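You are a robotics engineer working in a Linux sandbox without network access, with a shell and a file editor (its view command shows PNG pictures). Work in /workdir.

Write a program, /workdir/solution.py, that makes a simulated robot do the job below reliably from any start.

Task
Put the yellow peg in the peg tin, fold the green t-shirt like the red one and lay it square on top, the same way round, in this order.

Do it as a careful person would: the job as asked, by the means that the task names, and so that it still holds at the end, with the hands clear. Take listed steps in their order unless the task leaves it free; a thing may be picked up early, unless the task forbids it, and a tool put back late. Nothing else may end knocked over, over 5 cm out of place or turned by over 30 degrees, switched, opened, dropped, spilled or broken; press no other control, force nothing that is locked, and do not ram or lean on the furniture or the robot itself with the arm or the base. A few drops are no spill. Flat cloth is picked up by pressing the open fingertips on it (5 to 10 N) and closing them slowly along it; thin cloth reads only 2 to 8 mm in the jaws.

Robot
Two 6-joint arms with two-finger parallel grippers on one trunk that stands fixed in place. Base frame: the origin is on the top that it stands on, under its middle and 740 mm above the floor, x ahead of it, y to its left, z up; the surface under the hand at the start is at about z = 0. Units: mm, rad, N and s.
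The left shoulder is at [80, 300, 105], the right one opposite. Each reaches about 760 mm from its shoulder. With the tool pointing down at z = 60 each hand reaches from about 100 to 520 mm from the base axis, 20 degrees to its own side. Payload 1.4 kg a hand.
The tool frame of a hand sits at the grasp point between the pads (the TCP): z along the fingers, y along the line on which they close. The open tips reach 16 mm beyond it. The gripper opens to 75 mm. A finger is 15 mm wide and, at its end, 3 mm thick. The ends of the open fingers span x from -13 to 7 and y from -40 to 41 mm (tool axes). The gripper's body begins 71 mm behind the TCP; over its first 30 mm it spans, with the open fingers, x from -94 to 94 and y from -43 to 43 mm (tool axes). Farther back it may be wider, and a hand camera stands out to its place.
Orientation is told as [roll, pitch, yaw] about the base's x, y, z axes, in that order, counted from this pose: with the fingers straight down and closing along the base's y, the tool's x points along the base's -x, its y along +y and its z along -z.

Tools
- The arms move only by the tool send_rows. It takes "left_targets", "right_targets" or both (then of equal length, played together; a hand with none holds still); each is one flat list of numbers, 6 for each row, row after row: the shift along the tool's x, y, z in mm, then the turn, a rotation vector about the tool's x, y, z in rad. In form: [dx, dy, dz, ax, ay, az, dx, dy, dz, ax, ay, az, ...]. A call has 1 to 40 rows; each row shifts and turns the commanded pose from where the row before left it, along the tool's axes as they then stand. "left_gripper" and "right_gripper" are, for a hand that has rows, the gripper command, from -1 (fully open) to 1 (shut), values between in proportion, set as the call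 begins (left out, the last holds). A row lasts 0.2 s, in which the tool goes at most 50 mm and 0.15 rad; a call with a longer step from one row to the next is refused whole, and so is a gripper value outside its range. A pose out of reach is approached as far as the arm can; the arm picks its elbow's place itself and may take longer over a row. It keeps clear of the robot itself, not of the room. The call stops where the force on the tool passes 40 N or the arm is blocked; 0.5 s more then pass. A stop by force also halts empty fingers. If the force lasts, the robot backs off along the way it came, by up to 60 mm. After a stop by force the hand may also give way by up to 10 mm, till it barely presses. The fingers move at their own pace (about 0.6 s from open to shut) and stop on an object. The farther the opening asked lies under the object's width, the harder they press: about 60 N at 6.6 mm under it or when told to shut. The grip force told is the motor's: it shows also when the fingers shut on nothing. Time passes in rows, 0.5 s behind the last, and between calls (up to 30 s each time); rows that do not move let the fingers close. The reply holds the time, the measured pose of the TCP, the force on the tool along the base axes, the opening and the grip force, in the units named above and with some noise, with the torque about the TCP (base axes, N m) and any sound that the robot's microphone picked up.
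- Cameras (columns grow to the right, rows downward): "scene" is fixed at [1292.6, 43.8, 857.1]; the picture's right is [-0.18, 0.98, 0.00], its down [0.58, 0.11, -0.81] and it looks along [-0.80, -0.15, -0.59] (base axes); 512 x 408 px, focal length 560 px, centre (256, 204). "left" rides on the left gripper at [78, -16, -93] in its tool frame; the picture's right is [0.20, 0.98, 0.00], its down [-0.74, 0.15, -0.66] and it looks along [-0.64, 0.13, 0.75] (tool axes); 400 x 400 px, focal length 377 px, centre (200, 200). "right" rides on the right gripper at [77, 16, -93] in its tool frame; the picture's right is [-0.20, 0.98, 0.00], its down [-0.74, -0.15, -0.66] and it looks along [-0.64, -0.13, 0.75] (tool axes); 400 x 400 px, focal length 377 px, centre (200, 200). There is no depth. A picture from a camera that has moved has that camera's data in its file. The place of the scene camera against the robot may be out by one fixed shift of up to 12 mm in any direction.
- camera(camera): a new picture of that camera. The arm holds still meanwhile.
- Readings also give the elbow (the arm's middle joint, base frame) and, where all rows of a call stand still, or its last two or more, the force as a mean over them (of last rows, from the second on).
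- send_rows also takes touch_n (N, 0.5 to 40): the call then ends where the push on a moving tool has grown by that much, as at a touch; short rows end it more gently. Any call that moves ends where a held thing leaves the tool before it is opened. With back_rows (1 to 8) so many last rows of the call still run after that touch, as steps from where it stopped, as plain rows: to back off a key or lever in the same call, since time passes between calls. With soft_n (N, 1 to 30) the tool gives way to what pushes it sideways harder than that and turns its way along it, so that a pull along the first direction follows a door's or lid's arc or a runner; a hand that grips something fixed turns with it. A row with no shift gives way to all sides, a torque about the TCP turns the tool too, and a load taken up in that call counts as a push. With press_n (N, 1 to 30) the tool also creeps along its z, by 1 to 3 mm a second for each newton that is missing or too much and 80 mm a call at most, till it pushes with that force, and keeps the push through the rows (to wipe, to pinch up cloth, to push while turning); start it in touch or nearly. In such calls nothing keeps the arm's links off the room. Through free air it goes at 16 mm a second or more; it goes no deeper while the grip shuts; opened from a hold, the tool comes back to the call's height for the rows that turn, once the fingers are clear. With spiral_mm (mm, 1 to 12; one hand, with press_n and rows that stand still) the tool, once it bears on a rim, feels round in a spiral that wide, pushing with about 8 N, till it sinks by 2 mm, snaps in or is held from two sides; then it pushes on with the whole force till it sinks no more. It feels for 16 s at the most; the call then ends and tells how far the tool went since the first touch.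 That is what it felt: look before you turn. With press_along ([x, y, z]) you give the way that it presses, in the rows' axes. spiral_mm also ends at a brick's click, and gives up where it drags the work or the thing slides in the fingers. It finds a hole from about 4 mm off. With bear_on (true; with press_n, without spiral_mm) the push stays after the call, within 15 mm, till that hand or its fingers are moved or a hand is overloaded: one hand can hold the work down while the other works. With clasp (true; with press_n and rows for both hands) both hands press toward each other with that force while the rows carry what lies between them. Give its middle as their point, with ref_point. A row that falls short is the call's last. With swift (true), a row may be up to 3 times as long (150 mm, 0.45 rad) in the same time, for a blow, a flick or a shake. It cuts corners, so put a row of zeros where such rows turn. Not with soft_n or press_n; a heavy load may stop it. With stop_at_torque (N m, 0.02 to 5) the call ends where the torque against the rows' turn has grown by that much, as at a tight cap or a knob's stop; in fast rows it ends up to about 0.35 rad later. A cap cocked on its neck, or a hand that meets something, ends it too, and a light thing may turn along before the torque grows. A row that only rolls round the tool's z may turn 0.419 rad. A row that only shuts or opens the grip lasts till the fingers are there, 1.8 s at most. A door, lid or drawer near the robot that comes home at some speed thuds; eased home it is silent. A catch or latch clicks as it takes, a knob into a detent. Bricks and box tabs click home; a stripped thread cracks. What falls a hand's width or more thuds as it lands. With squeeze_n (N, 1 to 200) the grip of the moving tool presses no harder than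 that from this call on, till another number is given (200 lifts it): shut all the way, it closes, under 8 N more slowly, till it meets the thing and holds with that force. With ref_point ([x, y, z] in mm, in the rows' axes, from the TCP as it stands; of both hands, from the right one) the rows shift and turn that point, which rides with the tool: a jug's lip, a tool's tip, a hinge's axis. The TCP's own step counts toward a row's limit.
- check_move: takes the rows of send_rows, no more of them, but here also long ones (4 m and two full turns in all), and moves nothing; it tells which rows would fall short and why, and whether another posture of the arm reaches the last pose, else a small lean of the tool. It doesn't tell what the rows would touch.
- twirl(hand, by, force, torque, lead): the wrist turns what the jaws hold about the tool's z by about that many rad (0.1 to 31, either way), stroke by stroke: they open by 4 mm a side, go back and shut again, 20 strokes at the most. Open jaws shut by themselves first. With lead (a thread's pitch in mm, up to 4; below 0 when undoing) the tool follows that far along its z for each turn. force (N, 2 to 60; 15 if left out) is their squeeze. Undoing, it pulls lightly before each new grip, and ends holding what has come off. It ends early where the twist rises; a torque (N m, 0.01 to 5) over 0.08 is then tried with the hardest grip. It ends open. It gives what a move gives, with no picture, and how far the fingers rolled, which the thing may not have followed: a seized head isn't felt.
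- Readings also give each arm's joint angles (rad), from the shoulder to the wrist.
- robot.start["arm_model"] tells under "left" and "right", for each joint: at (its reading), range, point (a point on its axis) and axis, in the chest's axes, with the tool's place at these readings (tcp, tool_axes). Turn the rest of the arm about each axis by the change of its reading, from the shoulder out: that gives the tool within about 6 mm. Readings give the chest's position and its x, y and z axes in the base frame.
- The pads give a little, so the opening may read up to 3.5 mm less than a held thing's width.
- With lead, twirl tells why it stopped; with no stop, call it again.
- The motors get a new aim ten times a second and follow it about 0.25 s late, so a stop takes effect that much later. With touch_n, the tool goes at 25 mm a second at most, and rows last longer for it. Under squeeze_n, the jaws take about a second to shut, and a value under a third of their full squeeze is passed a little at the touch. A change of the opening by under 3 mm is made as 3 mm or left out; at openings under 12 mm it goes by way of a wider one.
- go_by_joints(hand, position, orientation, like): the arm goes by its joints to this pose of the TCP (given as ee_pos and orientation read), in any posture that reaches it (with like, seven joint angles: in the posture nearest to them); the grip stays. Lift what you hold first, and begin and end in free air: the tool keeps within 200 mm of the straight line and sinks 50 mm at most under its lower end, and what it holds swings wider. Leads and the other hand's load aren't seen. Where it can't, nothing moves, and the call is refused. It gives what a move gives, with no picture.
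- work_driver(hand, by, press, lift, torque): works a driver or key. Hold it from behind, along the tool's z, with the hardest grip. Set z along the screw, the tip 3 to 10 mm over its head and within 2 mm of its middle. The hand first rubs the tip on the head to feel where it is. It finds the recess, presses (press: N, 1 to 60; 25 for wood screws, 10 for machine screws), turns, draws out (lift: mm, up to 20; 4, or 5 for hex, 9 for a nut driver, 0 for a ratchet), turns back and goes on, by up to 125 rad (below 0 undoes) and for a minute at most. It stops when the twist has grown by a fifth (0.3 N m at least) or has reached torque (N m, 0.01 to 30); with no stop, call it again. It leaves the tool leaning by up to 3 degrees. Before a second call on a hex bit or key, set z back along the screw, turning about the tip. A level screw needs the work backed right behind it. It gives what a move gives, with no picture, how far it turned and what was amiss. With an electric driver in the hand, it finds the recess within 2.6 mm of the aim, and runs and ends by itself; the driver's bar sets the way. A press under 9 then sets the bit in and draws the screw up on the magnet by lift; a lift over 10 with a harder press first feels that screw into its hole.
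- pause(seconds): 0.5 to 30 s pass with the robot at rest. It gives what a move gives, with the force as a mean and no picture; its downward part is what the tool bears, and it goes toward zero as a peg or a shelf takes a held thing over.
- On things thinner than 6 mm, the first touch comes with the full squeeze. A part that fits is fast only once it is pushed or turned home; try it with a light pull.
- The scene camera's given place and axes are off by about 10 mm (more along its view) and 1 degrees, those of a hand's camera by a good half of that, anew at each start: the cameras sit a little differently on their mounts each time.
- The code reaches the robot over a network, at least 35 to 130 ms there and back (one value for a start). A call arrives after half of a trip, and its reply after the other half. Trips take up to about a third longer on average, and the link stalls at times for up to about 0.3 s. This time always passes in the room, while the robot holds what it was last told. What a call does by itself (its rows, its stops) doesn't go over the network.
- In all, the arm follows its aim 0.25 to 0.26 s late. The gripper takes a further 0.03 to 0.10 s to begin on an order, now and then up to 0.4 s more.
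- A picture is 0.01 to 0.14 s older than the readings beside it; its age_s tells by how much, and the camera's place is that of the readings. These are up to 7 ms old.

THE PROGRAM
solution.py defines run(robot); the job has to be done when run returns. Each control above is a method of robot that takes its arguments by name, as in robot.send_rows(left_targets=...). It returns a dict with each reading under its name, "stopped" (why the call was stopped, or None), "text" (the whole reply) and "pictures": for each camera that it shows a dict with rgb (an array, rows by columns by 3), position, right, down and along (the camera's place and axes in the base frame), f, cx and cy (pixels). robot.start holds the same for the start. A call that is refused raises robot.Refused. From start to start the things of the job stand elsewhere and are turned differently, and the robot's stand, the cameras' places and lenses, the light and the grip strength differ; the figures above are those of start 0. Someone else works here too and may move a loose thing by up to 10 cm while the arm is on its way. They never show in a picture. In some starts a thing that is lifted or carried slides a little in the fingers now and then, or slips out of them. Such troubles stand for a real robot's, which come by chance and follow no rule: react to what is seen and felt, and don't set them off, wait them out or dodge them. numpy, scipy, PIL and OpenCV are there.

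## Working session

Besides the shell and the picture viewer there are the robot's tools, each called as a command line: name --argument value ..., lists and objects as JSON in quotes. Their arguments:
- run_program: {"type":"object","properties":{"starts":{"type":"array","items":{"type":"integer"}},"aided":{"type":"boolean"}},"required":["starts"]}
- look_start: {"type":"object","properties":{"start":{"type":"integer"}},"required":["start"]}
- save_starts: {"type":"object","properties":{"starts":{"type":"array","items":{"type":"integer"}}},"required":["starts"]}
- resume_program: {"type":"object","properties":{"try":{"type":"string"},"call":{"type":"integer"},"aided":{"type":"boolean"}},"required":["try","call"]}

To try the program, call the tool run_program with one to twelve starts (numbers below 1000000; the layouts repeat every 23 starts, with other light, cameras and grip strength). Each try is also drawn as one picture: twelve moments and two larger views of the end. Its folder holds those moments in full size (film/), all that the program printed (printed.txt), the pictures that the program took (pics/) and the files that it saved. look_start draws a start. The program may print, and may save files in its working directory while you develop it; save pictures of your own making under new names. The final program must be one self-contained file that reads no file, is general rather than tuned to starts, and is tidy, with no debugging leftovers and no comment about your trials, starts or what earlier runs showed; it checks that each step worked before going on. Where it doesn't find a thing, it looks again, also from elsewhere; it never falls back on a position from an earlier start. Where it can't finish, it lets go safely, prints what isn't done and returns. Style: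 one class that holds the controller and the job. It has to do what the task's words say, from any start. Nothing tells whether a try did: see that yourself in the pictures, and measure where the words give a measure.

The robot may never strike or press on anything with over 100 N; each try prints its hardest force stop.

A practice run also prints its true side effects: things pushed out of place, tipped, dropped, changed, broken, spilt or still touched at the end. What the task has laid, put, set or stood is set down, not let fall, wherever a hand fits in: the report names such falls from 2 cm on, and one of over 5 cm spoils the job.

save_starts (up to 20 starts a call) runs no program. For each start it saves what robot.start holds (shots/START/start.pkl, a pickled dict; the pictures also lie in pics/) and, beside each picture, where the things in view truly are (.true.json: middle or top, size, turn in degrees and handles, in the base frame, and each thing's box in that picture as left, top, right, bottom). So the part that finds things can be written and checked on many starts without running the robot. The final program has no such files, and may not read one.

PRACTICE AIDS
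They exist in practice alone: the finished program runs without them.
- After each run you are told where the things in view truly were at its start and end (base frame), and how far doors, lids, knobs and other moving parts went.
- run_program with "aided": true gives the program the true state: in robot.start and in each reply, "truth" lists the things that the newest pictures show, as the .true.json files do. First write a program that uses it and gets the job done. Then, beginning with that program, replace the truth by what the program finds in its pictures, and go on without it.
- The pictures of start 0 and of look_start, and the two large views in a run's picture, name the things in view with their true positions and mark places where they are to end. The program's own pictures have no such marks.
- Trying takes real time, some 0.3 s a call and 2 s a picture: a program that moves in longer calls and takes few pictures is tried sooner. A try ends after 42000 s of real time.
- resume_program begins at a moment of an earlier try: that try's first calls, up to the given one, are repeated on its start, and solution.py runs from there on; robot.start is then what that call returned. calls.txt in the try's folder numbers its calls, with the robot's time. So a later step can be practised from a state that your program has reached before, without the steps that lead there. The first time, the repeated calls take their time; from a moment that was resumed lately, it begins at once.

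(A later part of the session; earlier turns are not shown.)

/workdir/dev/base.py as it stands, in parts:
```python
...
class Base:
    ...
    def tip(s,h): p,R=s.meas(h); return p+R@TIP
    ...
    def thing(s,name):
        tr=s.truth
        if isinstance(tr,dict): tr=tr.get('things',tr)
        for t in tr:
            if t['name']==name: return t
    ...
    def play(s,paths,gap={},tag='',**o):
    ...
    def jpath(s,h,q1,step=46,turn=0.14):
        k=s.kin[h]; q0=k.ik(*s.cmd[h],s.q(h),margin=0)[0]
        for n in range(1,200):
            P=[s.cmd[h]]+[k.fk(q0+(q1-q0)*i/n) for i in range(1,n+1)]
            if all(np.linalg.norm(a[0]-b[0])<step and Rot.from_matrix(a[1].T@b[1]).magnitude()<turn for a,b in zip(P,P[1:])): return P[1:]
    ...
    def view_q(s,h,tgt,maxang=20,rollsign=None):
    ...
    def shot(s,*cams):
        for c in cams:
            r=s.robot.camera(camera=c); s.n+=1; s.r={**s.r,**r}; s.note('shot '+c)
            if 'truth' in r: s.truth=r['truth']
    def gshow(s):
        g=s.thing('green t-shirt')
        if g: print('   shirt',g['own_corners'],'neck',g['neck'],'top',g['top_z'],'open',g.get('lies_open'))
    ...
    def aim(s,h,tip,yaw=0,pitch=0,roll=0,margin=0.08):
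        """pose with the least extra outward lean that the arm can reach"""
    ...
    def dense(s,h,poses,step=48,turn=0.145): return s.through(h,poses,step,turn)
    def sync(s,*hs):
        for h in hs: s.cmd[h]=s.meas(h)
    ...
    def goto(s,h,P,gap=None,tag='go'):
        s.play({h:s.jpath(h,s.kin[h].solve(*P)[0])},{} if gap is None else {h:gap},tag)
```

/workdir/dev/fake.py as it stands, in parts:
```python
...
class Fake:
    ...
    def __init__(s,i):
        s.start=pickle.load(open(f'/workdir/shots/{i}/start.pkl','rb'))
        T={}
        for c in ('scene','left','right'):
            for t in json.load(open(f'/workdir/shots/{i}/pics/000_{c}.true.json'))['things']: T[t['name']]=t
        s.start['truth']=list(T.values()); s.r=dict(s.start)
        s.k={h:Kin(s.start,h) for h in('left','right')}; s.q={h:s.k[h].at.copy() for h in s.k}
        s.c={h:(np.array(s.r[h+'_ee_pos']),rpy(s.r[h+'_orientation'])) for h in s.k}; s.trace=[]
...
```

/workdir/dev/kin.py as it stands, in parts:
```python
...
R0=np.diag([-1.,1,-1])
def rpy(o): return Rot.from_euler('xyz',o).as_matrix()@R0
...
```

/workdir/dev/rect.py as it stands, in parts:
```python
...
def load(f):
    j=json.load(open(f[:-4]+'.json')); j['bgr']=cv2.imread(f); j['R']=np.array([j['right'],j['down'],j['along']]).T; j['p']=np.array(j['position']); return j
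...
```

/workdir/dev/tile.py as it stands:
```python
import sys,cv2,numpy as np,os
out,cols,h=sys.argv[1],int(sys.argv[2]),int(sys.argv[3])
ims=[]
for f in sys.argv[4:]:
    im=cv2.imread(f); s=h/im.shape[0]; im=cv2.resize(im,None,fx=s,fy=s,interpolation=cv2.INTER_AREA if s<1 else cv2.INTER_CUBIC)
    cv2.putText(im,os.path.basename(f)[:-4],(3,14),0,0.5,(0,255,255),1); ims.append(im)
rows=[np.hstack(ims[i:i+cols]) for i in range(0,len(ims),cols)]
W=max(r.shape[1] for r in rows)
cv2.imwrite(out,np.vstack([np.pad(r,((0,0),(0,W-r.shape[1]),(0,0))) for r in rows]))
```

```bash
cd /workdir; for d in $(ls -dt runs/* | head -1); do echo $d; cut -c1-170 $d/out.txt;  cat $d/printed.txt | tail;  python3 dev/tile.py view/t.png 4 400 $(ls $d/pics/*.png | tail -12); done
```

```text
runs/015_start187
variant 0 18:22:26
frame [91. 63.] -2.3
#24 t=48.4 w=7 go left tip [430.   54.2  67.1] err [-0.6  5.  -2.9] [-0.6  0.3 -0.3] F [-8.6, 6.4, -4.2] gap 75.1 
#25 t=50.1 w=22 press left tip [430.4  47.5   5. ] err [-0.4 -1.7 13. ] [-0.4 -0.4  0.1] F [5.6, -2.4, 8.0] gap 74.9 
#26 t=52.7 w=73 slide left tip [509.3  38.2  63.5] err [ -6.   -1.5 -16.2] [1.3 1.9 0.3] F [-5.6, 2.3, -3.9] gap 75.1 
   shirt [[587.0, 76.0, 8.0], [571.0, -6.0, 7.0], [246.0, 119.0, 24.0], [243.0, 27.0, 21.0]] neck [153.0, 65.0, 2.0] top 25.0 open 0.52
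frame [153.  65.] -4.0
#28 t=55.9 w=84 go left tip [240.  154.5  69.2] err [-1.6 -2.8 -0.5] [1.7 0.6 0.4] F [2.1, -1.5, 1.7] gap 46.1 
#29 t=58.9 w=94 go right tip [229.6 -41.   71.1] err [ 1.5 -2.5  1.2] [-0.2 -0.4 -0.4] F [3.2, 3.3, 1.6] gap 46.3 
#30 t=61.2 w=115 press left tip [181.7 117.1  11.8] err [ 11.4 -14.   19.1] [-4.5 -3.2 -0.5] F [-2.8, 1.9, 13.3] gap 45.7 
#30 t=61.2 w=115 press right tip [162.7  11.9   9.8] err [ 2.4 14.8 17.1] [ 3.8 -1.6  1. ] F [-0.4, -2.4, 7.8] gap 46.1 
#33 t=63.3 w=163 close left tip [193.  107.9  14.4] err [ 22.1 -22.7  22.2] [-6.6 -5.9 -0.6] F [-2.3, 1.3, 12.7] gap 4.0 
#33 t=63.3 w=163 close right tip [167.3  17.7  10.5] err [ 6.7 20.3 18.4] [ 5.1 -2.7  0.8] F [0.7, -0.8, 7.8] gap 3.8 
#34 t=66.0 w=224 arc left tip [466.4 109.5  83.4] err [-1.2 -1.4  2.7] [-0.9 -1.  -0.9] F [-7.4, 1.8, -2.8] gap 3.8 
#34 t=66.0 w=224 arc right tip [453.5 -18.7  82.9] err [-4.5  5.8  2.1] [ 0.9 -1.   0.8] F [-6.9, -2.6, -3.4] gap 3.8 
#36 t=67.7 w=269 arc left tip [557.5 101.5  25.5] err [-8.9 -2.4  3.5] [-0.4  1.4 -0.5] F [-12.0, 2.2, -0.8] gap 3.8 
#36 t=67.7 w=269 arc right tip [550.6 -21.5  31.9] err [-6.5  9.9  9.7] [ 1.  -0.2  1.2] F [-11.0, -4.0, -1.3] gap 3.8 
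#39 t=69.9 w=329 release left tip [573.8 191.   82.2] err [ 0.9 -2.7 -7.9] [-0.6  0.7 -0.3] F [9.7, -0.1, 1.2] gap 19.8 
#39 t=69.9 w=329 release right tip [ 552.4 -113.5   86. ] err [ 1.6  7.8 -4.1] [ 0.4 -0.3  0.4] F [8.5, 1.3, 2.0] gap 19.6 
#40 t=73.0 w=348 away left tip [302.  329.3 129.6] err [ 1.9 -0.3 -0.4] [-1.2 -0.1 -1. ] F [4.0, -1.3, 3.8] gap 19.8 
#41 t=76.6 w=362 view right tip [ 277.3 -139.2  398. ] err [-1.9  1.  -0.2] [ 1.8 -0.1  0.7] F [0.5, 1.0, 3.2] gap 75.1 
   shirt [[594.0, 70.0, 7.0], [576.0, -12.0, 6.0], [512.0, 92.0, 8.0], [512.0, -6.0, 15.0]] neck [602.0, 33.0, 2.0] top 35.0 open 0.26
{'name': 'green t-shirt', 'centre': [493.0, 40.0, 13.0], 'corners': [[393.0, -38.0, 16.0], [597.0, -48.0, 29.0], [607.0, 116.0, 28.0], [407.0, 136.0, 6.0]], 'top_z': 35.0
#44 t=80.7 w=374 go left tip [493.6  38.1  74.9] err [ 0.3 -1.4  4.8] [-1.6 -0.6  0.4] F [-0.5, 1.9, -0.9] gap 74.5 
#45 t=82.3 w=391 press left tip [493.6  40.1  13.5] err [ 0.4  0.1 13.5] [-0.1 -0.8 -0.3] F [-0.1, 1.0, 3.3] gap 74.5 
#46 t=85.3 w=530 turn left tip [431.1 102.5   9.9] err [ 9.2 -2.4  9.8] [ 0.  -1.8 -1.5] F [7.4, -3.8, 5.6] gap 74.5 
   shirt [[436.0, 206.0, 9.0], [514.0, 173.0, 6.0], [400.0, 129.0, 8.0], [494.0, 113.0, 15.0]] neck [472.0, 208.0, 2.0] top 37.0 open 0.27
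#48 t=88.4 w=640 turn left tip [362.  163.2   9.7] err [11.3 -6.2  9.7] [-1.6 -2.1 -1.5] F [-0.8, -1.3, 3.6] gap 74.5 
   shirt [[266.0, 171.0, 9.0], [302.0, 248.0, 6.0], [342.0, 133.0, 8.0], [360.0, 227.0, 14.0]] neck [264.0, 207.0, 2.0] top 38.0 open 0.26
#50 t=89.6 w=672 up left tip [349.8 170.9  85.3] err [ 0.2  0.8 -4.7] [ 0.4  1.5 -1.1] F [-3.2, 0.0, -2.2] gap 74.5 
#51 t=91.8 w=676 away left tip [304.9 332.4 133.3] err [5.1 2.1 3.4] [ 1.2  0.8 -0.4] F [2.8, -0.8, 3.3] gap 74.5 
#52 t=93.0 w=679 view right tip [214.9 -77.1 401.9] err [-2.3 -1.  -3.1] [0.7 0.2 0.6] F [4.4, -2.2, -5.6] gap 75.1 
   shirt [[263.0, 171.0, 9.0], [297.0, 249.0, 6.0], [339.0, 134.0, 9.0], [356.0, 230.0, 15.0]] neck [262.0, 208.0, 2.0] top 35.0 open 0.27
```

View /workdir/view/t.png

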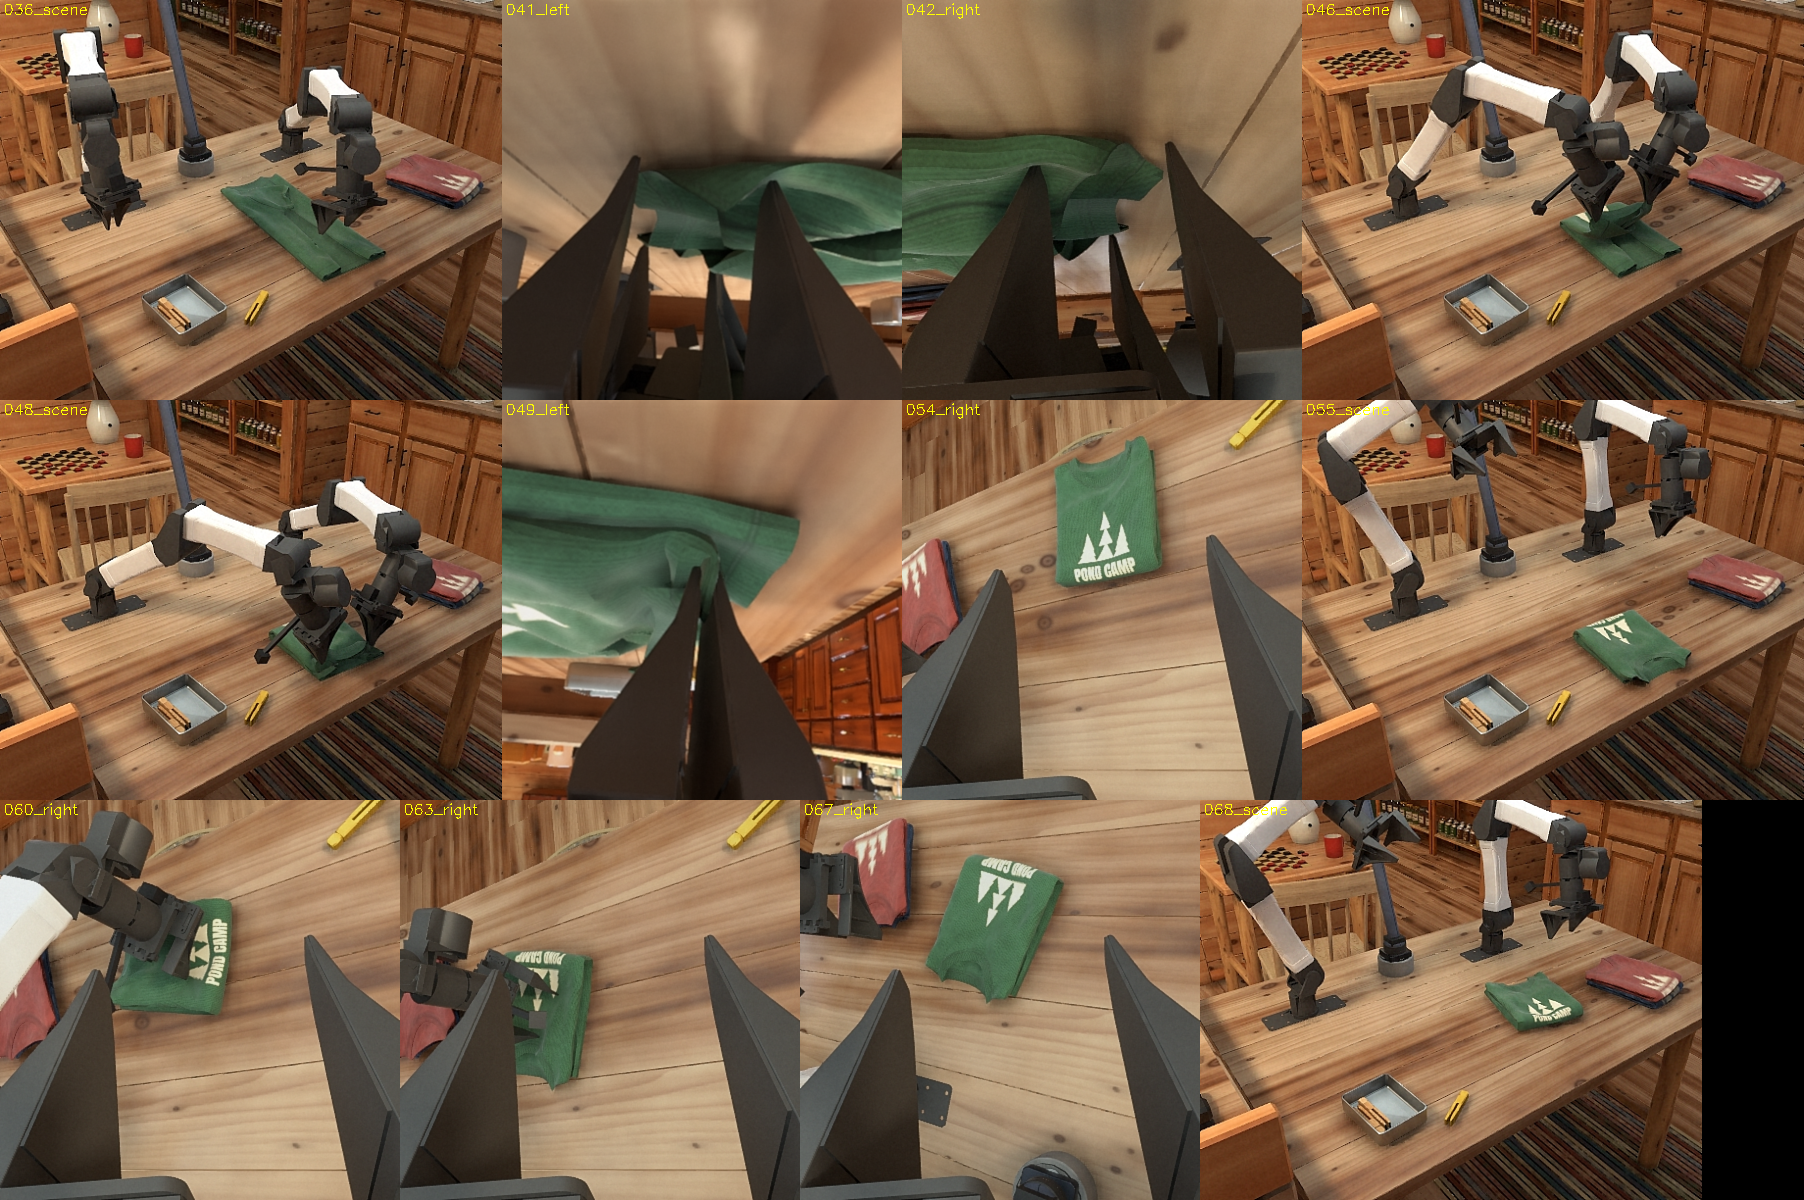

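```bash
cd /workdir; cp solution.py dev/exp_fold.py; tail -8 runs/015_start187/calls.txt; head -3 runs/015_start187/calls.txt; cat > solution.py <<'E'
import sys; sys.path.insert(0,'/workdir/dev')
from base import *
def rot(a): a=np.radians(a); return np.array([[np.cos(a),-np.sin(a)],[np.sin(a),np.cos(a)]])
class J(Base):
    def packet(s):
        g=s.thing('green t-shirt'); C=np.array(g['corners'])[:,:2]; c=C.mean(0); n=c-g['neck'][:2]
        E=[(C[i]+C[(i+1)%4]-C[(i+2)%4]-C[(i+3)%4])/2 for i in range(4)]; i=np.argmax([e@n/np.linalg.norm(e) for e in E])
        s.c=c; s.a=np.degrees(np.arctan2(E[i][1],E[i][0])); s.L,s.B=np.linalg.norm(E[i]),np.linalg.norm(E[(i+1)%4])
        print('packet',c.round(),round(s.a,1),round(s.L),round(s.B),'top',g['top_z'],'| to pile',(rot(-s.pa)@(c-s.pc)).round(),round(s.a-s.pa,1))
    def place(s,c1,a1,z=-2,top=0,n=2):
        h='left'; s.packet(); p=s.c; y=-(a1-s.a)/2+np.degrees(np.arctan2(p[1]-300,p[0]-60))*0.5
        P=lambda p,y,z:s.aim(h,np.r_[p,z+top],y,0)
        s.goto(h,P(p,y,70),75); s.sync(h)
        s.play({h:s.dense(h,[P(p,y,30),P(p,y,z)],15)},tag='press')
        for i in range(n):
            p=p+c1-s.c; y=y+a1-s.a
            s.play({h:s.dense(h,[P(p,y,z)],25,.1)+[P(p,y,z)]},tag='slide'); s.shot('right'); s.packet()
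            if np.linalg.norm(c1-s.c)<8 and abs(a1-s.a)<4: break
        s.play({h:s.dense(h,[P(p,y,30),P(p,y,80)],30)},tag='up')
    def tilted(s,tip,out,tilt,h='left'):
        """closing along the heading out, the outer finger lower by tilt"""
        az=np.degrees(np.arctan2(tip[1]-300,tip[0]-60))
        R=Rot.from_rotvec(np.r_[rot(out+90)[:,0],0]*np.radians(tilt)).as_matrix()@rpy(np.radians([0,0,out-90]))
        e=np.degrees(Rot.from_matrix(R@R0).as_euler('xyz')); return s.aim(h,tip,e[2],e[1],e[0])
    def drag(s,at,out,op,tilt,lift,marks=(.35,.65)):
        h='left'; s.packet(); at=np.array(at,float)
        sz=lambda L,B:np.array([np.sign(at[0])*L/2-at[0],np.sign(at[1])*B/2-at[1]])*(at!=0)
        a=s.c+rot(s.a)@sz(s.L,s.B); b=s.pc+rot(s.pa)@sz(s.L,s.B); up=op/2*np.sin(np.radians(tilt))
        P=lambda z:s.tilted(np.r_[a,z+up],s.a+out,tilt)
        s.goto(h,P(75),op); s.sync(h)
        s.play({h:s.dense(h,[P(30),P(-10)],15)},tag='press'); s.shot('left')
        s.play({h:[P(-10-.2*i) for i in range(1,5)]},{h:0},'close'); s.shot('left','right')
        if s.r['left_finger_gap']<1: raise SystemExit
        D=np.linalg.norm(b-a); ws=np.linspace(0,1,13)
        Q=lambda w,z,d=0:s.tilted(np.r_[a+(b-a)*w+rot(s.pa+out)[:,0]*d,z],s.a+(s.pa-s.a)*w+out,tilt*(1-w))
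        W=[Q(w,np.interp(w*D,[0,25,110,200,D],[25,lift,lift,62,56])) for w in ws]
        for part in (W[:5],W[5:9],W[9:]):
            s.play({h:s.dense(h,part)},tag='drag'); s.shot('right','scene')
        s.play({h:s.dense(h,[Q(1,56,3),Q(1,56,10),Q(1,58,25),Q(1,70,35),Q(1,110,35)])},{h:30},'release')
    def go(s):
        r=pickle.load(open('/workdir/dev/layouts.pkl','rb'))[3]['folded red t-shirt']; s.pc=np.array(r['centre'][:2]); s.pa=r['yaw']-90
        s.play({'right':s.jpath('right',s.view_q('right',[380,330,0],60,-1))},tag='view'); s.shot('right'); k=s.variant
        if k==0:
            s.place(s.pc+rot(s.pa)@[-225,-200],s.pa); s.drag((12,22),0,56,15,62)
        if k==1:
            s.place(s.pc+rot(s.pa)@[0,-215],s.pa); s.drag((0.,12),90,56,15,80)
        s.play({'left':s.jpath('left',s.view_q('left',np.r_[s.pc,50],30,-1))},{'left':75},tag='view'); s.shot('left','scene'); s.packet(); s.gshow()
def run(robot):
    try: J(robot,('015_start187',52)).go()
    except SystemExit: print('abort')
E
cat > dev/fk.sh <<'E'
#!/bin/bash
# dry run of variants 0..N-1
rm -rf /tmp/variant; mkdir /tmp/variant; for i in $(seq $1); do python3 /workdir/dev/fake.py ${2:-3} 2>&1 | grep -v 'shirt' | cut -c1-90; done; rm -rf /tmp/variant; mkdir /tmp/variant
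E
chmod +x dev/fk.sh; dev/fk.sh 2
```

```text
47 85.4 s camera
48 88.4 s send_rows
49 88.5 s camera
50 89.6 s send_rows
51 91.8 s send_rows
52 93.0 s send_rows
53 93.0 s camera
54 93.1 s camera
1 6.0 s send_rows
2 6.0 s camera
3 8.4 s send_rows
===== 3
variant 0 18:35:11
#53 t=6.2 w=0 view right tip [196.1 -45.4 459.3] err [-0.1  0.1 -0. ] [0. 0. 0.] F [-0.5, 
packet [354.  46.] -1.6 346 419 top 8.0 | to pile [-187. -381.] -15.6
#55 t=8.0 w=0 go left tip [354.5  46.3  70. ] err [0. 0. 0.] [0. 0. 0.] F [0.7, -0.5, 0.2]
#56 t=9.8 w=0 press left tip [354.5  46.3  -2. ] err [-0.  0.  0.] [ 0. -0. -0.] F [0.7, -
#57 t=12.2 w=0 slide left tip [274.1 212.5  -2. ] err [-0. -0. -0.] [-0.  0. -0.] F [0.7, 
packet [354.  46.] -1.6 346 419 top 8.0 | to pile [-187. -381.] -15.6
   !! near 4 [318.   3.  17.]
   !! near 5 [322.  -3.  17.]
   !! near 6 [326.  -3.  17.]
   !! near 7 [329.   2.  17.]
   !! near 8 [329.   2.  17.]
#59 t=14.6 w=0 slide left tip [193.6 378.8  -2. ] err [ 0. -0. -0.] [-0.  0. -0.] F [0.7, 
packet [354.  46.] -1.6 346 419 top 8.0 | to pile [-187. -381.] -15.6
   !! near 0 [325.  -2.  17.]
   !! near 1 [322.  -1.  17.]
   !! near 2 [317.   9.  17.]
#61 t=16.0 w=0 up left tip [193.6 378.8  80. ] err [ 0. -0. -0.] [-0.  0. -0.] F [0.7, -0.
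packet [354.  46.] -1.6 346 419 top 8.0 | to pile [-187. -381.] -15.6
#62 t=19.0 w=0 go left tip [520.7 229.1  82.3] err [ 0. -0.  0.] [ 0. -0. -0.] F [0.7, -0.
#63 t=20.8 w=0 press left tip [520.7 229.1  -2.8] err [ 0. -0. -0.] [-0.  0. -0.] F [0.7, 
#65 t=22.2 w=0 close left tip [520.7 229.1  -3.6] err [ 0. -0. -0.] [-0.  0. -0.] F [0.7, 
#68 t=24.0 w=0 drag left tip [532.1 380.   62. ] err [ 0.  0. -0.] [-0.  0.  0.] F [0.7, -
#71 t=25.4 w=0 drag left tip [543.5 530.9  59.6] err [0. 0. 0.] [0. 0. 0.] F [0.7, -0.5, 0
#74 t=26.8 w=0 drag left tip [555.  681.8  56. ] err [0. 0. 0.] [0. 0. 0.] F [0.7, -0.5, 0
#77 t=28.4 w=0 release left tip [588.9 690.2 110. ] err [0. 0. 0.] [0. 0. 0.] F [0.7, -0.5
#78 t=31.8 w=0 view left tip [274.7 418.7 355.3] err [-0. -0. -0.] [0. 0. 0.] F [0.7, -0.5
packet [354.  46.] -1.6 346 419 top 8.0 | to pile [-187. -381.] -15.6
===== 3
variant 1 18:35:12
#53 t=6.2 w=0 view right tip [196.1 -45.4 459.3] err [-0.1  0.1 -0. ] [0. 0. 0.] F [-0.5, 
packet [354.  46.] -1.6 346 419 top 8.0 | to pile [-187. -381.] -15.6
#55 t=8.0 w=0 go left tip [354.5  46.3  70. ] err [0. 0. 0.] [0. 0. 0.] F [0.7, -0.5, 0.2]
#56 t=9.8 w=0 press left tip [354.5  46.3  -2. ] err [-0.  0.  0.] [ 0. -0. -0.] F [0.7, -
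#57 t=12.6 w=0 slide left tip [496.  252.4  -2. ] err [0. 0. 0.] [-0.  0. -0.] F [0.7, -0.
packet [354.  46.] -1.6 346 419 top 8.0 | to pile [-187. -381.] -15.6
#59 t=15.4 w=0 slide left tip [637.5 458.5  -2. ] err [0. 0. 0.] [0. 0. 0.] F [0.7, -0.5, 
packet [354.  46.] -1.6 346 419 top 8.0 | to pile [-187. -381.] -15.6
#61 t=16.8 w=0 up left tip [637.5 458.5  80. ] err [0. 0. 0.] [0. 0. 0.] F [0.7, -0.5, 0.2
packet [354.  46.] -1.6 346 419 top 8.0 | to pile [-187. -381.] -15.6
#62 t=19.0 w=0 go left tip [359.9 243.5  82.2] err [-0. -0. -0.] [-0. -0. -0.] F [0.7, -0.
#63 t=20.8 w=0 press left tip [359.9 243.5  -2.7] err [-0.  0.  0.] [-0.  0. -0.] F [0.7, 
#65 t=22.2 w=0 close left tip [359.9 243.5  -3.5] err [-0.  0.  0.] [-0.  0. -0.] F [0.7, 
#68 t=24.0 w=0 drag left tip [372.  379.8  74.6] err [0. 0. 0.] [0. 0. 0.] F [0.7, -0.5, 0
#71 t=25.4 w=0 drag left tip [384.2 516.2  59.9] err [0. 0. 0.] [0. 0. 0.] F [0.7, -0.5, 0
#74 t=26.8 w=0 drag left tip [396.3 652.5  56. ] err [0. 0. 0.] [0. 0. 0.] F [0.7, -0.5, 0
#77 t=28.4 w=0 release left tip [387.8 686.5 110. ] err [0. 0. 0.] [0. 0. 0.] F [0.7, -0.5
#78 t=32.4 w=0 view left tip [274.8 418.7 355.4] err [ 0. -0. -0.] [0. 0. 0.] F [0.7, -0.5
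packet [354.  46.] -1.6 346 419 top 8.0 | to pile [-187. -381.] -15.6
```

resume_program --try "015_start187" --call 52 --aided true

```text
start 187: the program ran to its end; ended at 118 s after 28 calls; force stops 0; side effects: none; picture: runs/016_start187/film.png
truly, at the start (base frame, mm): yellow peg middle [563.0, -205.0, 8.0], turned -58.0 degrees; camp tin top [492.0, -324.0, 4.0], turned 95.0 degrees; green t-shirt middle [296.0, 48.0, 2.0], its own corners (two of the hem, then the upper outer ends) [[532.0, 208.0, 2.0], [523.0, -125.0, 2.0], [174.0, -201.0, 3.0], [189.0, 303.0, 2.0]], the middle of its top edge [93.0, 54.0, 2.0], 100% lying open; dolly peg middle [487.0, -343.0, 12.0], turned 5.0 degrees; peg tin middle [492.0, -324.0, 18.0], turned 95.0 degrees; dolly peg middle [501.0, -361.0, 12.0], turned -175.0 degrees; folded red t-shirt middle [444.0, 461.0, 31.0], turned 104.0 degrees; folded blue t-shirt middle [442.0, 463.0, 10.0], turned 102.0 degrees; battery charger middle [440.0, -680.0, 150.0], turned -90.0 degrees
truly, at the end (base frame, mm): yellow peg middle [563.0, -205.0, 8.0], turned -58.0 degrees; camp tin top [492.0, -324.0, 4.0], turned 95.0 degrees; green t-shirt middle [440.0, 440.0, 52.0], its own corners (two of the hem, then the upper outer ends) [[365.0, 356.0, 44.0], [342.0, 428.0, 47.0], [443.0, 377.0, 51.0], [398.0, 469.0, 57.0]], the middle of its top edge [345.0, 401.0, 49.0], 26% lying open; folded red t-shirt middle [444.0, 461.0, 31.0], turned 104.0 degrees; folded blue t-shirt middle [442.0, 463.0, 10.0], turned 102.0 degrees
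```

resume_program --try "015_start187" --call 52 --aided true

```text
start 187: the program ran to its end; ended at 118 s after 28 calls; force stops 0; side effects: none; picture: runs/017_start187/film.png
truly, at the start (base frame, mm): yellow peg middle [563.0, -205.0, 8.0], turned -58.0 degrees; camp tin top [492.0, -324.0, 4.0], turned 95.0 degrees; green t-shirt middle [296.0, 48.0, 2.0], its own corners (two of the hem, then the upper outer ends) [[532.0, 208.0, 2.0], [523.0, -125.0, 2.0], [174.0, -201.0, 3.0], [189.0, 303.0, 2.0]], the middle of its top edge [93.0, 54.0, 2.0], 100% lying open; dolly peg middle [487.0, -343.0, 12.0], turned 5.0 degrees; peg tin middle [492.0, -324.0, 18.0], turned 95.0 degrees; dolly peg middle [501.0, -361.0, 12.0], turned -175.0 degrees; folded red t-shirt middle [444.0, 461.0, 31.0], turned 104.0 degrees; folded blue t-shirt middle [442.0, 463.0, 10.0], turned 102.0 degrees; battery charger middle [440.0, -680.0, 150.0], turned -90.0 degrees
truly, at the end (base frame, mm): yellow peg middle [563.0, -205.0, 8.0], turned -58.0 degrees; camp tin top [492.0, -324.0, 4.0], turned 95.0 degrees; green t-shirt middle [455.0, 455.0, 50.0], its own corners (two of the hem, then the upper outer ends) [[375.0, 387.0, 44.0], [361.0, 472.0, 48.0], [453.0, 399.0, 41.0], [419.0, 489.0, 56.0]], the middle of its top edge [350.0, 428.0, 43.0], 26% lying open; folded red t-shirt middle [433.0, 501.0, 31.0], turned 105.0 degrees; folded blue t-shirt middle [442.0, 464.0, 10.0], turned 102.0 degrees
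```

```bash
cd /workdir; F=""; for d in $(ls -d runs/* | tail -2); do echo $d; cut -c1-150 $d/out.txt;  cat $d/printed.txt | tail; F="$F $(ls $d/pics/*right.png | tail -4) $(ls $d/pics/*left.png | tail -1) $(ls $d/pics/*scene.png | tail -4)"; done; python3 dev/tile.py view/t.png 5 350 $F
```

```text
runs/016_start187
variant 0 18:48:16
#53 t=94.0 w=4 view right tip [195.8 -45.9 458.3] err [-0.3 -0.4 -1. ] [-0.1 -0.   0.2] F [4.2, -1.4, -5.1] gap 75.1 
packet [360. 179.] -15.6 202 171 top 35.0 | to pile [-150. -253.] -29.6
#55 t=95.8 w=11 go left tip [358.7 178.9  73.1] err [-1.5 -0.2  3. ] [-0.8 -0.6 -0.2] F [-6.0, 1.2, -1.9] gap 74.5 
#56 t=97.5 w=37 press left tip [361.7 178.1   9.4] err [ 1.5 -1.1 11.4] [-0.2 -0.7 -0.2] F [-1.5, 0.6, 6.5] gap 74.5 
#57 t=99.5 w=90 slide left tip [302.5 203.   10.7] err [26.8 -9.1 12.3] [-1.1 -5.9 -1.1] F [4.6, -2.1, 10.7] gap 74.5 
packet [304. 201.] 12.1 200 170 top 38.0 | to pile [-199. -218.] -1.9
#59 t=100.7 w=127 slide left tip [273.5 215.4  11.2] err [27.6 -8.2 12.8] [-1.2 -6.3 -0.6] F [5.7, -2.4, 11.4] gap 74.5 
packet [276. 213.] 14.7 201 170 top 38.0 | to pile [-223. -200.] 0.7
#61 t=102.1 w=161 up left tip [242.3 224.4  75.4] err [-1.7  0.1 -4.6] [ 1.   0.7 -0.1] F [-0.6, 0.8, -3.6] gap 74.5 
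packet [276. 213.] 14.7 201 170 top 38.0 | to pile [-223. -200.] 0.7
#62 t=104.8 w=167 go left tip [345.4 295.8  83.5] err [-0.1 -0.9  1.3] [ 0.7 -0.3 -0. ] F [-5.9, -0.9, -1.9] gap 55.4 
#63 t=106.8 w=185 press left tip [347.5 296.3   6.4] err [ 2.1 -0.3  9.2] [ 0.  -0.1 -0.1] F [2.0, -1.0, 8.6] gap 55.3 
#65 t=108.6 w=233 close left tip [345.6 297.2   3.5] err [0.3 0.6 7.1] [ 0.1  0.1 -0. ] F [-0.1, -0.6, 3.7] gap 2.0 
#68 t=110.2 w=272 drag left tip [399.  375.4  59.1] err [-2.5 -3.2 -3. ] [-0.9  0.7  0.3] F [-0.7, -1.1, -1.3] gap 2.0 
#71 t=111.7 w=309 drag left tip [455.  453.1  58.7] err [-2.8 -7.8 -3.4] [-1.2  0.9  0.2] F [-10.4, -4.1, -2.6] gap 2.0 
#74 t=113.1 w=346 drag left tip [510.3 534.1  55.2] err [-3.8 -9.2 -0.8] [-1.4  0.9 -0. ] F [-9.0, -4.3, -2.3] gap 2.0 
#77 t=114.8 w=384 release left tip [547.2 552.2  98.4] err [ -0.8   0.4 -11.5] [-1.2  1.5 -0.1] F [2.8, 1.1, 0.2] gap 30.1 
#78 t=117.5 w=390 view left tip [281.6 419.7 355.4] err [6.9 1.2 0.1] [-1.  -0.2  0.4] F [0.6, 1.0, 2.9] gap 74.9 
packet [438. 439.] 27.1 190 179 top 72.0 | to pile [-11. -20.] 13.1
   shirt [[365.0, 356.0, 44.0], [342.0, 428.0, 47.0], [443.0, 377.0, 51.0], [398.0, 469.0, 57.0]] neck [345.0, 401.0, 49.0] top 72.0 open 0.26
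runs/017_start187
variant 1 18:55:44
#53 t=94.0 w=2 view right tip [196.  -45.8 458.1] err [-0.1 -0.3 -1.2] [-0.   0.1  0.2] F [2.9, -1.5, -5.3] gap 75.1 
packet [360. 179.] -15.6 202 171 top 35.0 | to pile [-150. -253.] -29.6
#55 t=95.8 w=7 go left tip [358.7 178.9  73.1] err [-1.5 -0.2  3. ] [-0.8 -0.6 -0.2] F [-6.0, 1.3, -1.9] gap 74.5 
#56 t=97.5 w=28 press left tip [361.8 178.1   9.4] err [ 1.7 -1.1 11.4] [-0.1 -0.5 -0.2] F [2.1, -0.7, 7.5] gap 74.5 
#57 t=99.7 w=79 slide left tip [487.6 248.4   9.4] err [-8.1 -3.9 11.5] [-0.1  1.2 -0.8] F [-9.1, 0.9, 1.7] gap 74.5 
packet [486. 242.] 12.2 201 170 top 36.0 | to pile [ -13. -222.] -1.8
#59 t=100.7 w=146 slide left tip [498.4 257.5   9.8] err [-7.8 -4.9 11.8] [-0.1  0.9 -0.6] F [-8.8, -0.8, 1.8] gap 74.5 
packet [496. 251.] 14.3 201 169 top 36.0 | to pile [  -0. -217.] 0.3
#61 t=102.1 w=194 up left tip [506.  258.6  68.7] err [ -0.2  -4.  -11.2] [ 0.3  1.4 -0.5] F [3.2, -0.5, -1.5] gap 74.5 
packet [496. 251.] 14.3 201 169 top 36.0 | to pile [  -0. -217.] 0.3
#62 t=103.2 w=196 go left tip [477.4 319.3  77.2] err [-0.6 -2.1 -4.9] [ 0.9  1.1 -0. ] F [-1.9, -1.1, -0.6] gap 55.4 
#63 t=105.0 w=213 press left tip [481.3 321.5   7.4] err [ 2.7  0.3 10.1] [ 0.1 -0.8  0.2] F [7.0, 2.1, 6.5] gap 55.4 
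#65 t=107.2 w=265 close left tip [481.6 318.4   8.7] err [ 2.9 -2.4 12.1] [-1.4 -1.2  0.2] F [3.3, 0.3, 3.5] gap 5.9 
#68 t=109.0 w=313 drag left tip [463.5 389.7  77.7] err [ 2.4 -1.2 -2.3] [-1.2 -0.2 -0. ] F [11.1, 2.8, 1.9] gap 5.8 
#71 t=110.4 w=351 drag left tip [445.8 455.5  78. ] err [ 1.6 -5.4  4.8] [-1.5 -1.4 -0.1] F [-6.5, -3.7, -2.3] gap 5.8 
#74 t=111.8 w=392 drag left tip [430.1 522.3  60.7] err [ 3.2 -8.6  4.7] [-2.1 -1.8 -0.3] F [-6.6, -5.4, -1.1] gap 5.8 
#77 t=113.5 w=431 release left tip [419.  564.7 108.7] err [ 0.8 -0.4 -1.3] [-1.1 -0.6 -0.1] F [2.8, 1.6, 0.8] gap 29.9 
#78 t=117.7 w=448 view left tip [271.5 422.3 355. ] err [-3.4  3.9 -0.4] [-1.2 -1.   0.3] F [1.0, 1.0, 4.2] gap 75.1 
packet [450. 451.] 13.9 193 173 top 79.0 | to pile [  3. -11.] -0.1
   shirt [[375.0, 387.0, 44.0], [361.0, 472.0, 48.0], [453.0, 399.0, 41.0], [419.0, 489.0, 56.0]] neck [350.0, 428.0, 43.0] top 79.0 open 0.26
```

View /workdir/view/t.png

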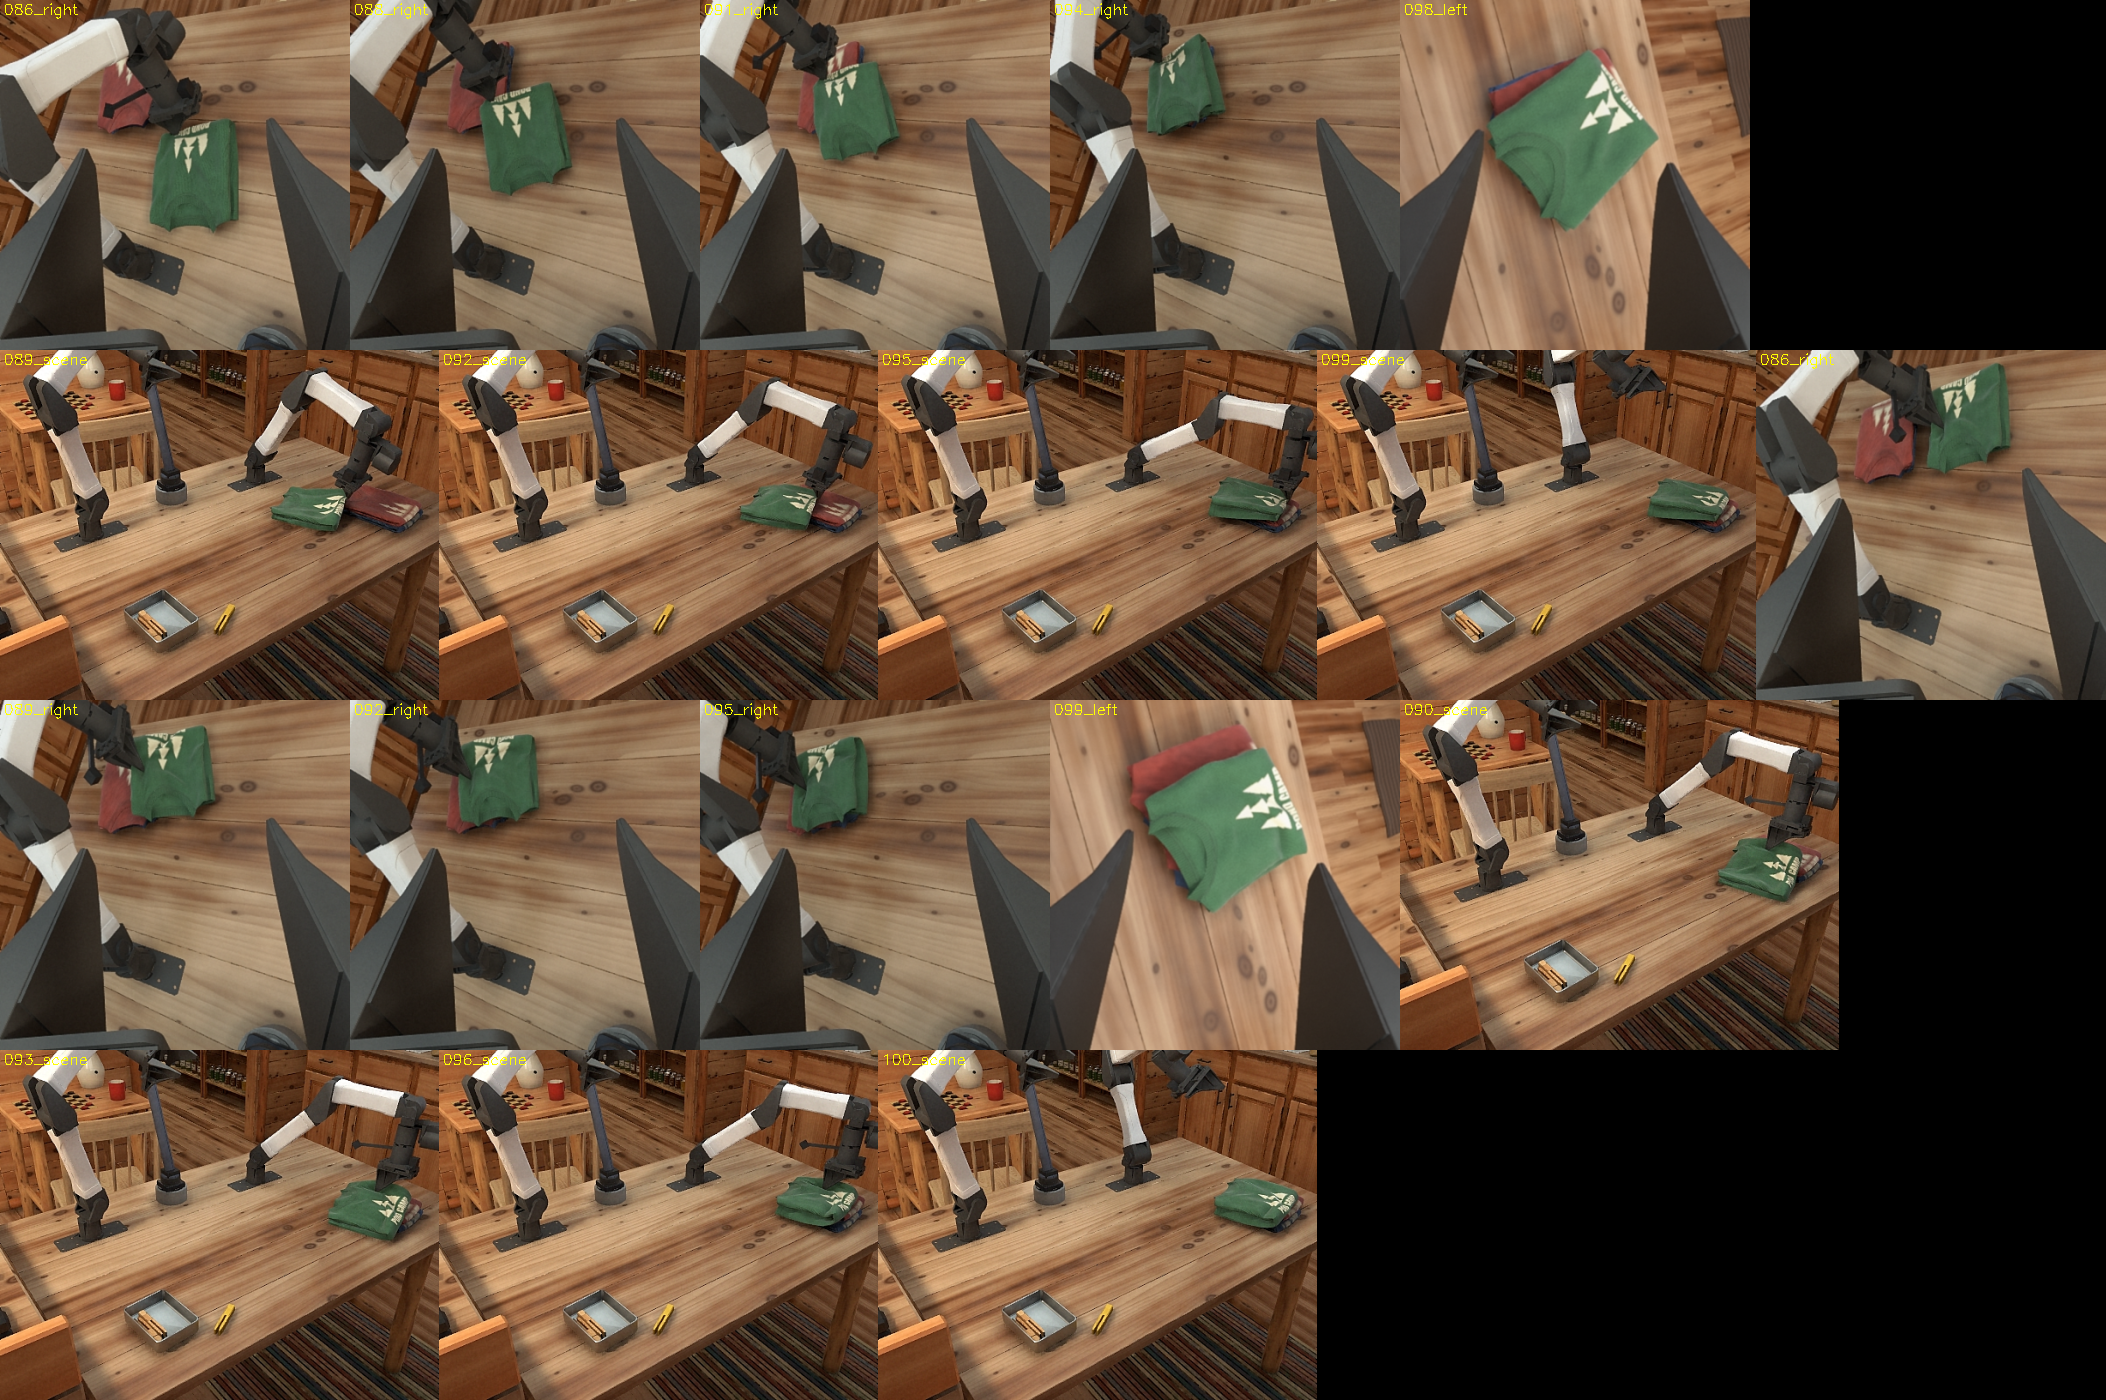

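```bash
cd /workdir; python3 - <<'E'
t=open('solution.py').read()
a=t.index("        if k==0:"); b=t.index("def run")
t=t[:a]+'''        s.place(s.pc+rot(s.pa)@[8,-225],s.pa+2,n=1); s.drag((0.,12),90,56,15,[108,135][k])
        s.look()
        if k==0: s.place(s.c+rot(s.pa)@[-15,-15],s.a+8,z=4,top=42,n=1); s.look()
    def look(s):
        s.play({'left':s.jpath('left',s.view_q('left',np.r_[s.pc,50],30,-1))},{'left':75},tag='view'); s.shot('left','scene'); s.packet(); s.gshow()
        print([(s.thing(n)['centre'],s.thing(n)['yaw']) for n in('folded red t-shirt','folded blue t-shirt')])
'''+t[b:]
t=t.replace("[0,25,110,200,D],[25,lift,lift,62,56]","[0,35,85,170,D],[35,lift,lift,66,56]")
t=t.replace("for part in (W[:5],W[5:9],W[9:]):\n            s.play({h:s.dense(h,part)},tag='drag'); s.shot('right','scene')","for part in (W[:3],W[3:6],W[6:9],W[9:]):\n            s.play({h:s.dense(h,part)},tag='drag'); s.shot('right','scene'); print(s.thing('folded red t-shirt')['centre'])")
open('solution.py','w').write(t)
E
sed -i "s/s.start\['truth'\]=list(T.values())/T={**pickle.load(open('\/workdir\/dev\/layouts.pkl','rb'))[i%23],**T}; s.start['truth']=list(T.values())/" dev/fake.py; dev/fk.sh 2 | grep -v '^#' | head
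```

```text
===== 3
variant 0 19:05:21
packet [354.  46.] -1.6 346 419 top 8.0 | to pile [-187. -381.] -15.6
packet [354.  46.] -1.6 346 419 top 8.0 | to pile [-187. -381.] -15.6
packet [354.  46.] -1.6 346 419 top 8.0 | to pile [-187. -381.] -15.6
[444.0, 461.0, 31.0]
[444.0, 461.0, 31.0]
[444.0, 461.0, 31.0]
[444.0, 461.0, 31.0]
packet [354.  46.] -1.6 346 419 top 8.0 | to pile [-187. -381.] -15.6
```

resume_program --try "015_start187" --call 52 --aided true

```text
start 187: the program ran to its end; ended at 129 s after 37 calls; force stops 0; side effects: none; picture: runs/018_start187/film.png
truly, at the start (base frame, mm): yellow peg middle [563.0, -205.0, 8.0], turned -58.0 degrees; camp tin top [492.0, -324.0, 4.0], turned 95.0 degrees; green t-shirt middle [296.0, 48.0, 2.0], its own corners (two of the hem, then the upper outer ends) [[532.0, 208.0, 2.0], [523.0, -125.0, 2.0], [174.0, -201.0, 3.0], [189.0, 303.0, 2.0]], the middle of its top edge [93.0, 54.0, 2.0], 100% lying open; dolly peg middle [487.0, -343.0, 12.0], turned 5.0 degrees; peg tin middle [492.0, -324.0, 18.0], turned 95.0 degrees; dolly peg middle [501.0, -361.0, 12.0], turned -175.0 degrees; folded red t-shirt middle [444.0, 461.0, 31.0], turned 104.0 degrees; folded blue t-shirt middle [442.0, 463.0, 10.0], turned 102.0 degrees; battery charger middle [440.0, -680.0, 150.0], turned -90.0 degrees
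truly, at the end (base frame, mm): yellow peg middle [563.0, -205.0, 8.0], turned -58.0 degrees; camp tin top [492.0, -324.0, 4.0], turned 95.0 degrees; green t-shirt middle [456.0, 457.0, 49.0], its own corners (two of the hem, then the upper outer ends) [[375.0, 389.0, 43.0], [366.0, 473.0, 46.0], [453.0, 401.0, 41.0], [418.0, 490.0, 55.0]], the middle of its top edge [351.0, 427.0, 44.0], 26% lying open; folded red t-shirt middle [434.0, 504.0, 31.0], turned 104.0 degrees; folded blue t-shirt middle [441.0, 467.0, 10.0], turned 101.0 degrees
```

resume_program --try "015_start187" --call 52 --aided true

```text
start 187: the program ran to its end; ended at 118 s after 29 calls; force stops 0; side effects: none; picture: runs/019_start187/film.png
truly, at the start (base frame, mm): yellow peg middle [563.0, -205.0, 8.0], turned -58.0 degrees; camp tin top [492.0, -324.0, 4.0], turned 95.0 degrees; green t-shirt middle [296.0, 48.0, 2.0], its own corners (two of the hem, then the upper outer ends) [[532.0, 208.0, 2.0], [523.0, -125.0, 2.0], [174.0, -201.0, 3.0], [189.0, 303.0, 2.0]], the middle of its top edge [93.0, 54.0, 2.0], 100% lying open; dolly peg middle [487.0, -343.0, 12.0], turned 5.0 degrees; peg tin middle [492.0, -324.0, 18.0], turned 95.0 degrees; dolly peg middle [501.0, -361.0, 12.0], turned -175.0 degrees; folded red t-shirt middle [444.0, 461.0, 31.0], turned 104.0 degrees; folded blue t-shirt middle [442.0, 463.0, 10.0], turned 102.0 degrees; battery charger middle [440.0, -680.0, 150.0], turned -90.0 degrees
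truly, at the end (base frame, mm): yellow peg middle [563.0, -205.0, 8.0], turned -58.0 degrees; camp tin top [492.0, -324.0, 4.0], turned 95.0 degrees; green t-shirt middle [456.0, 456.0, 51.0], its own corners (two of the hem, then the upper outer ends) [[375.0, 386.0, 46.0], [361.0, 474.0, 48.0], [455.0, 398.0, 45.0], [418.0, 490.0, 56.0]], the middle of its top edge [351.0, 427.0, 43.0], 26% lying open; folded red t-shirt middle [438.0, 495.0, 31.0], turned 103.0 degrees; folded blue t-shirt middle [442.0, 464.0, 10.0], turned 101.0 degrees
```

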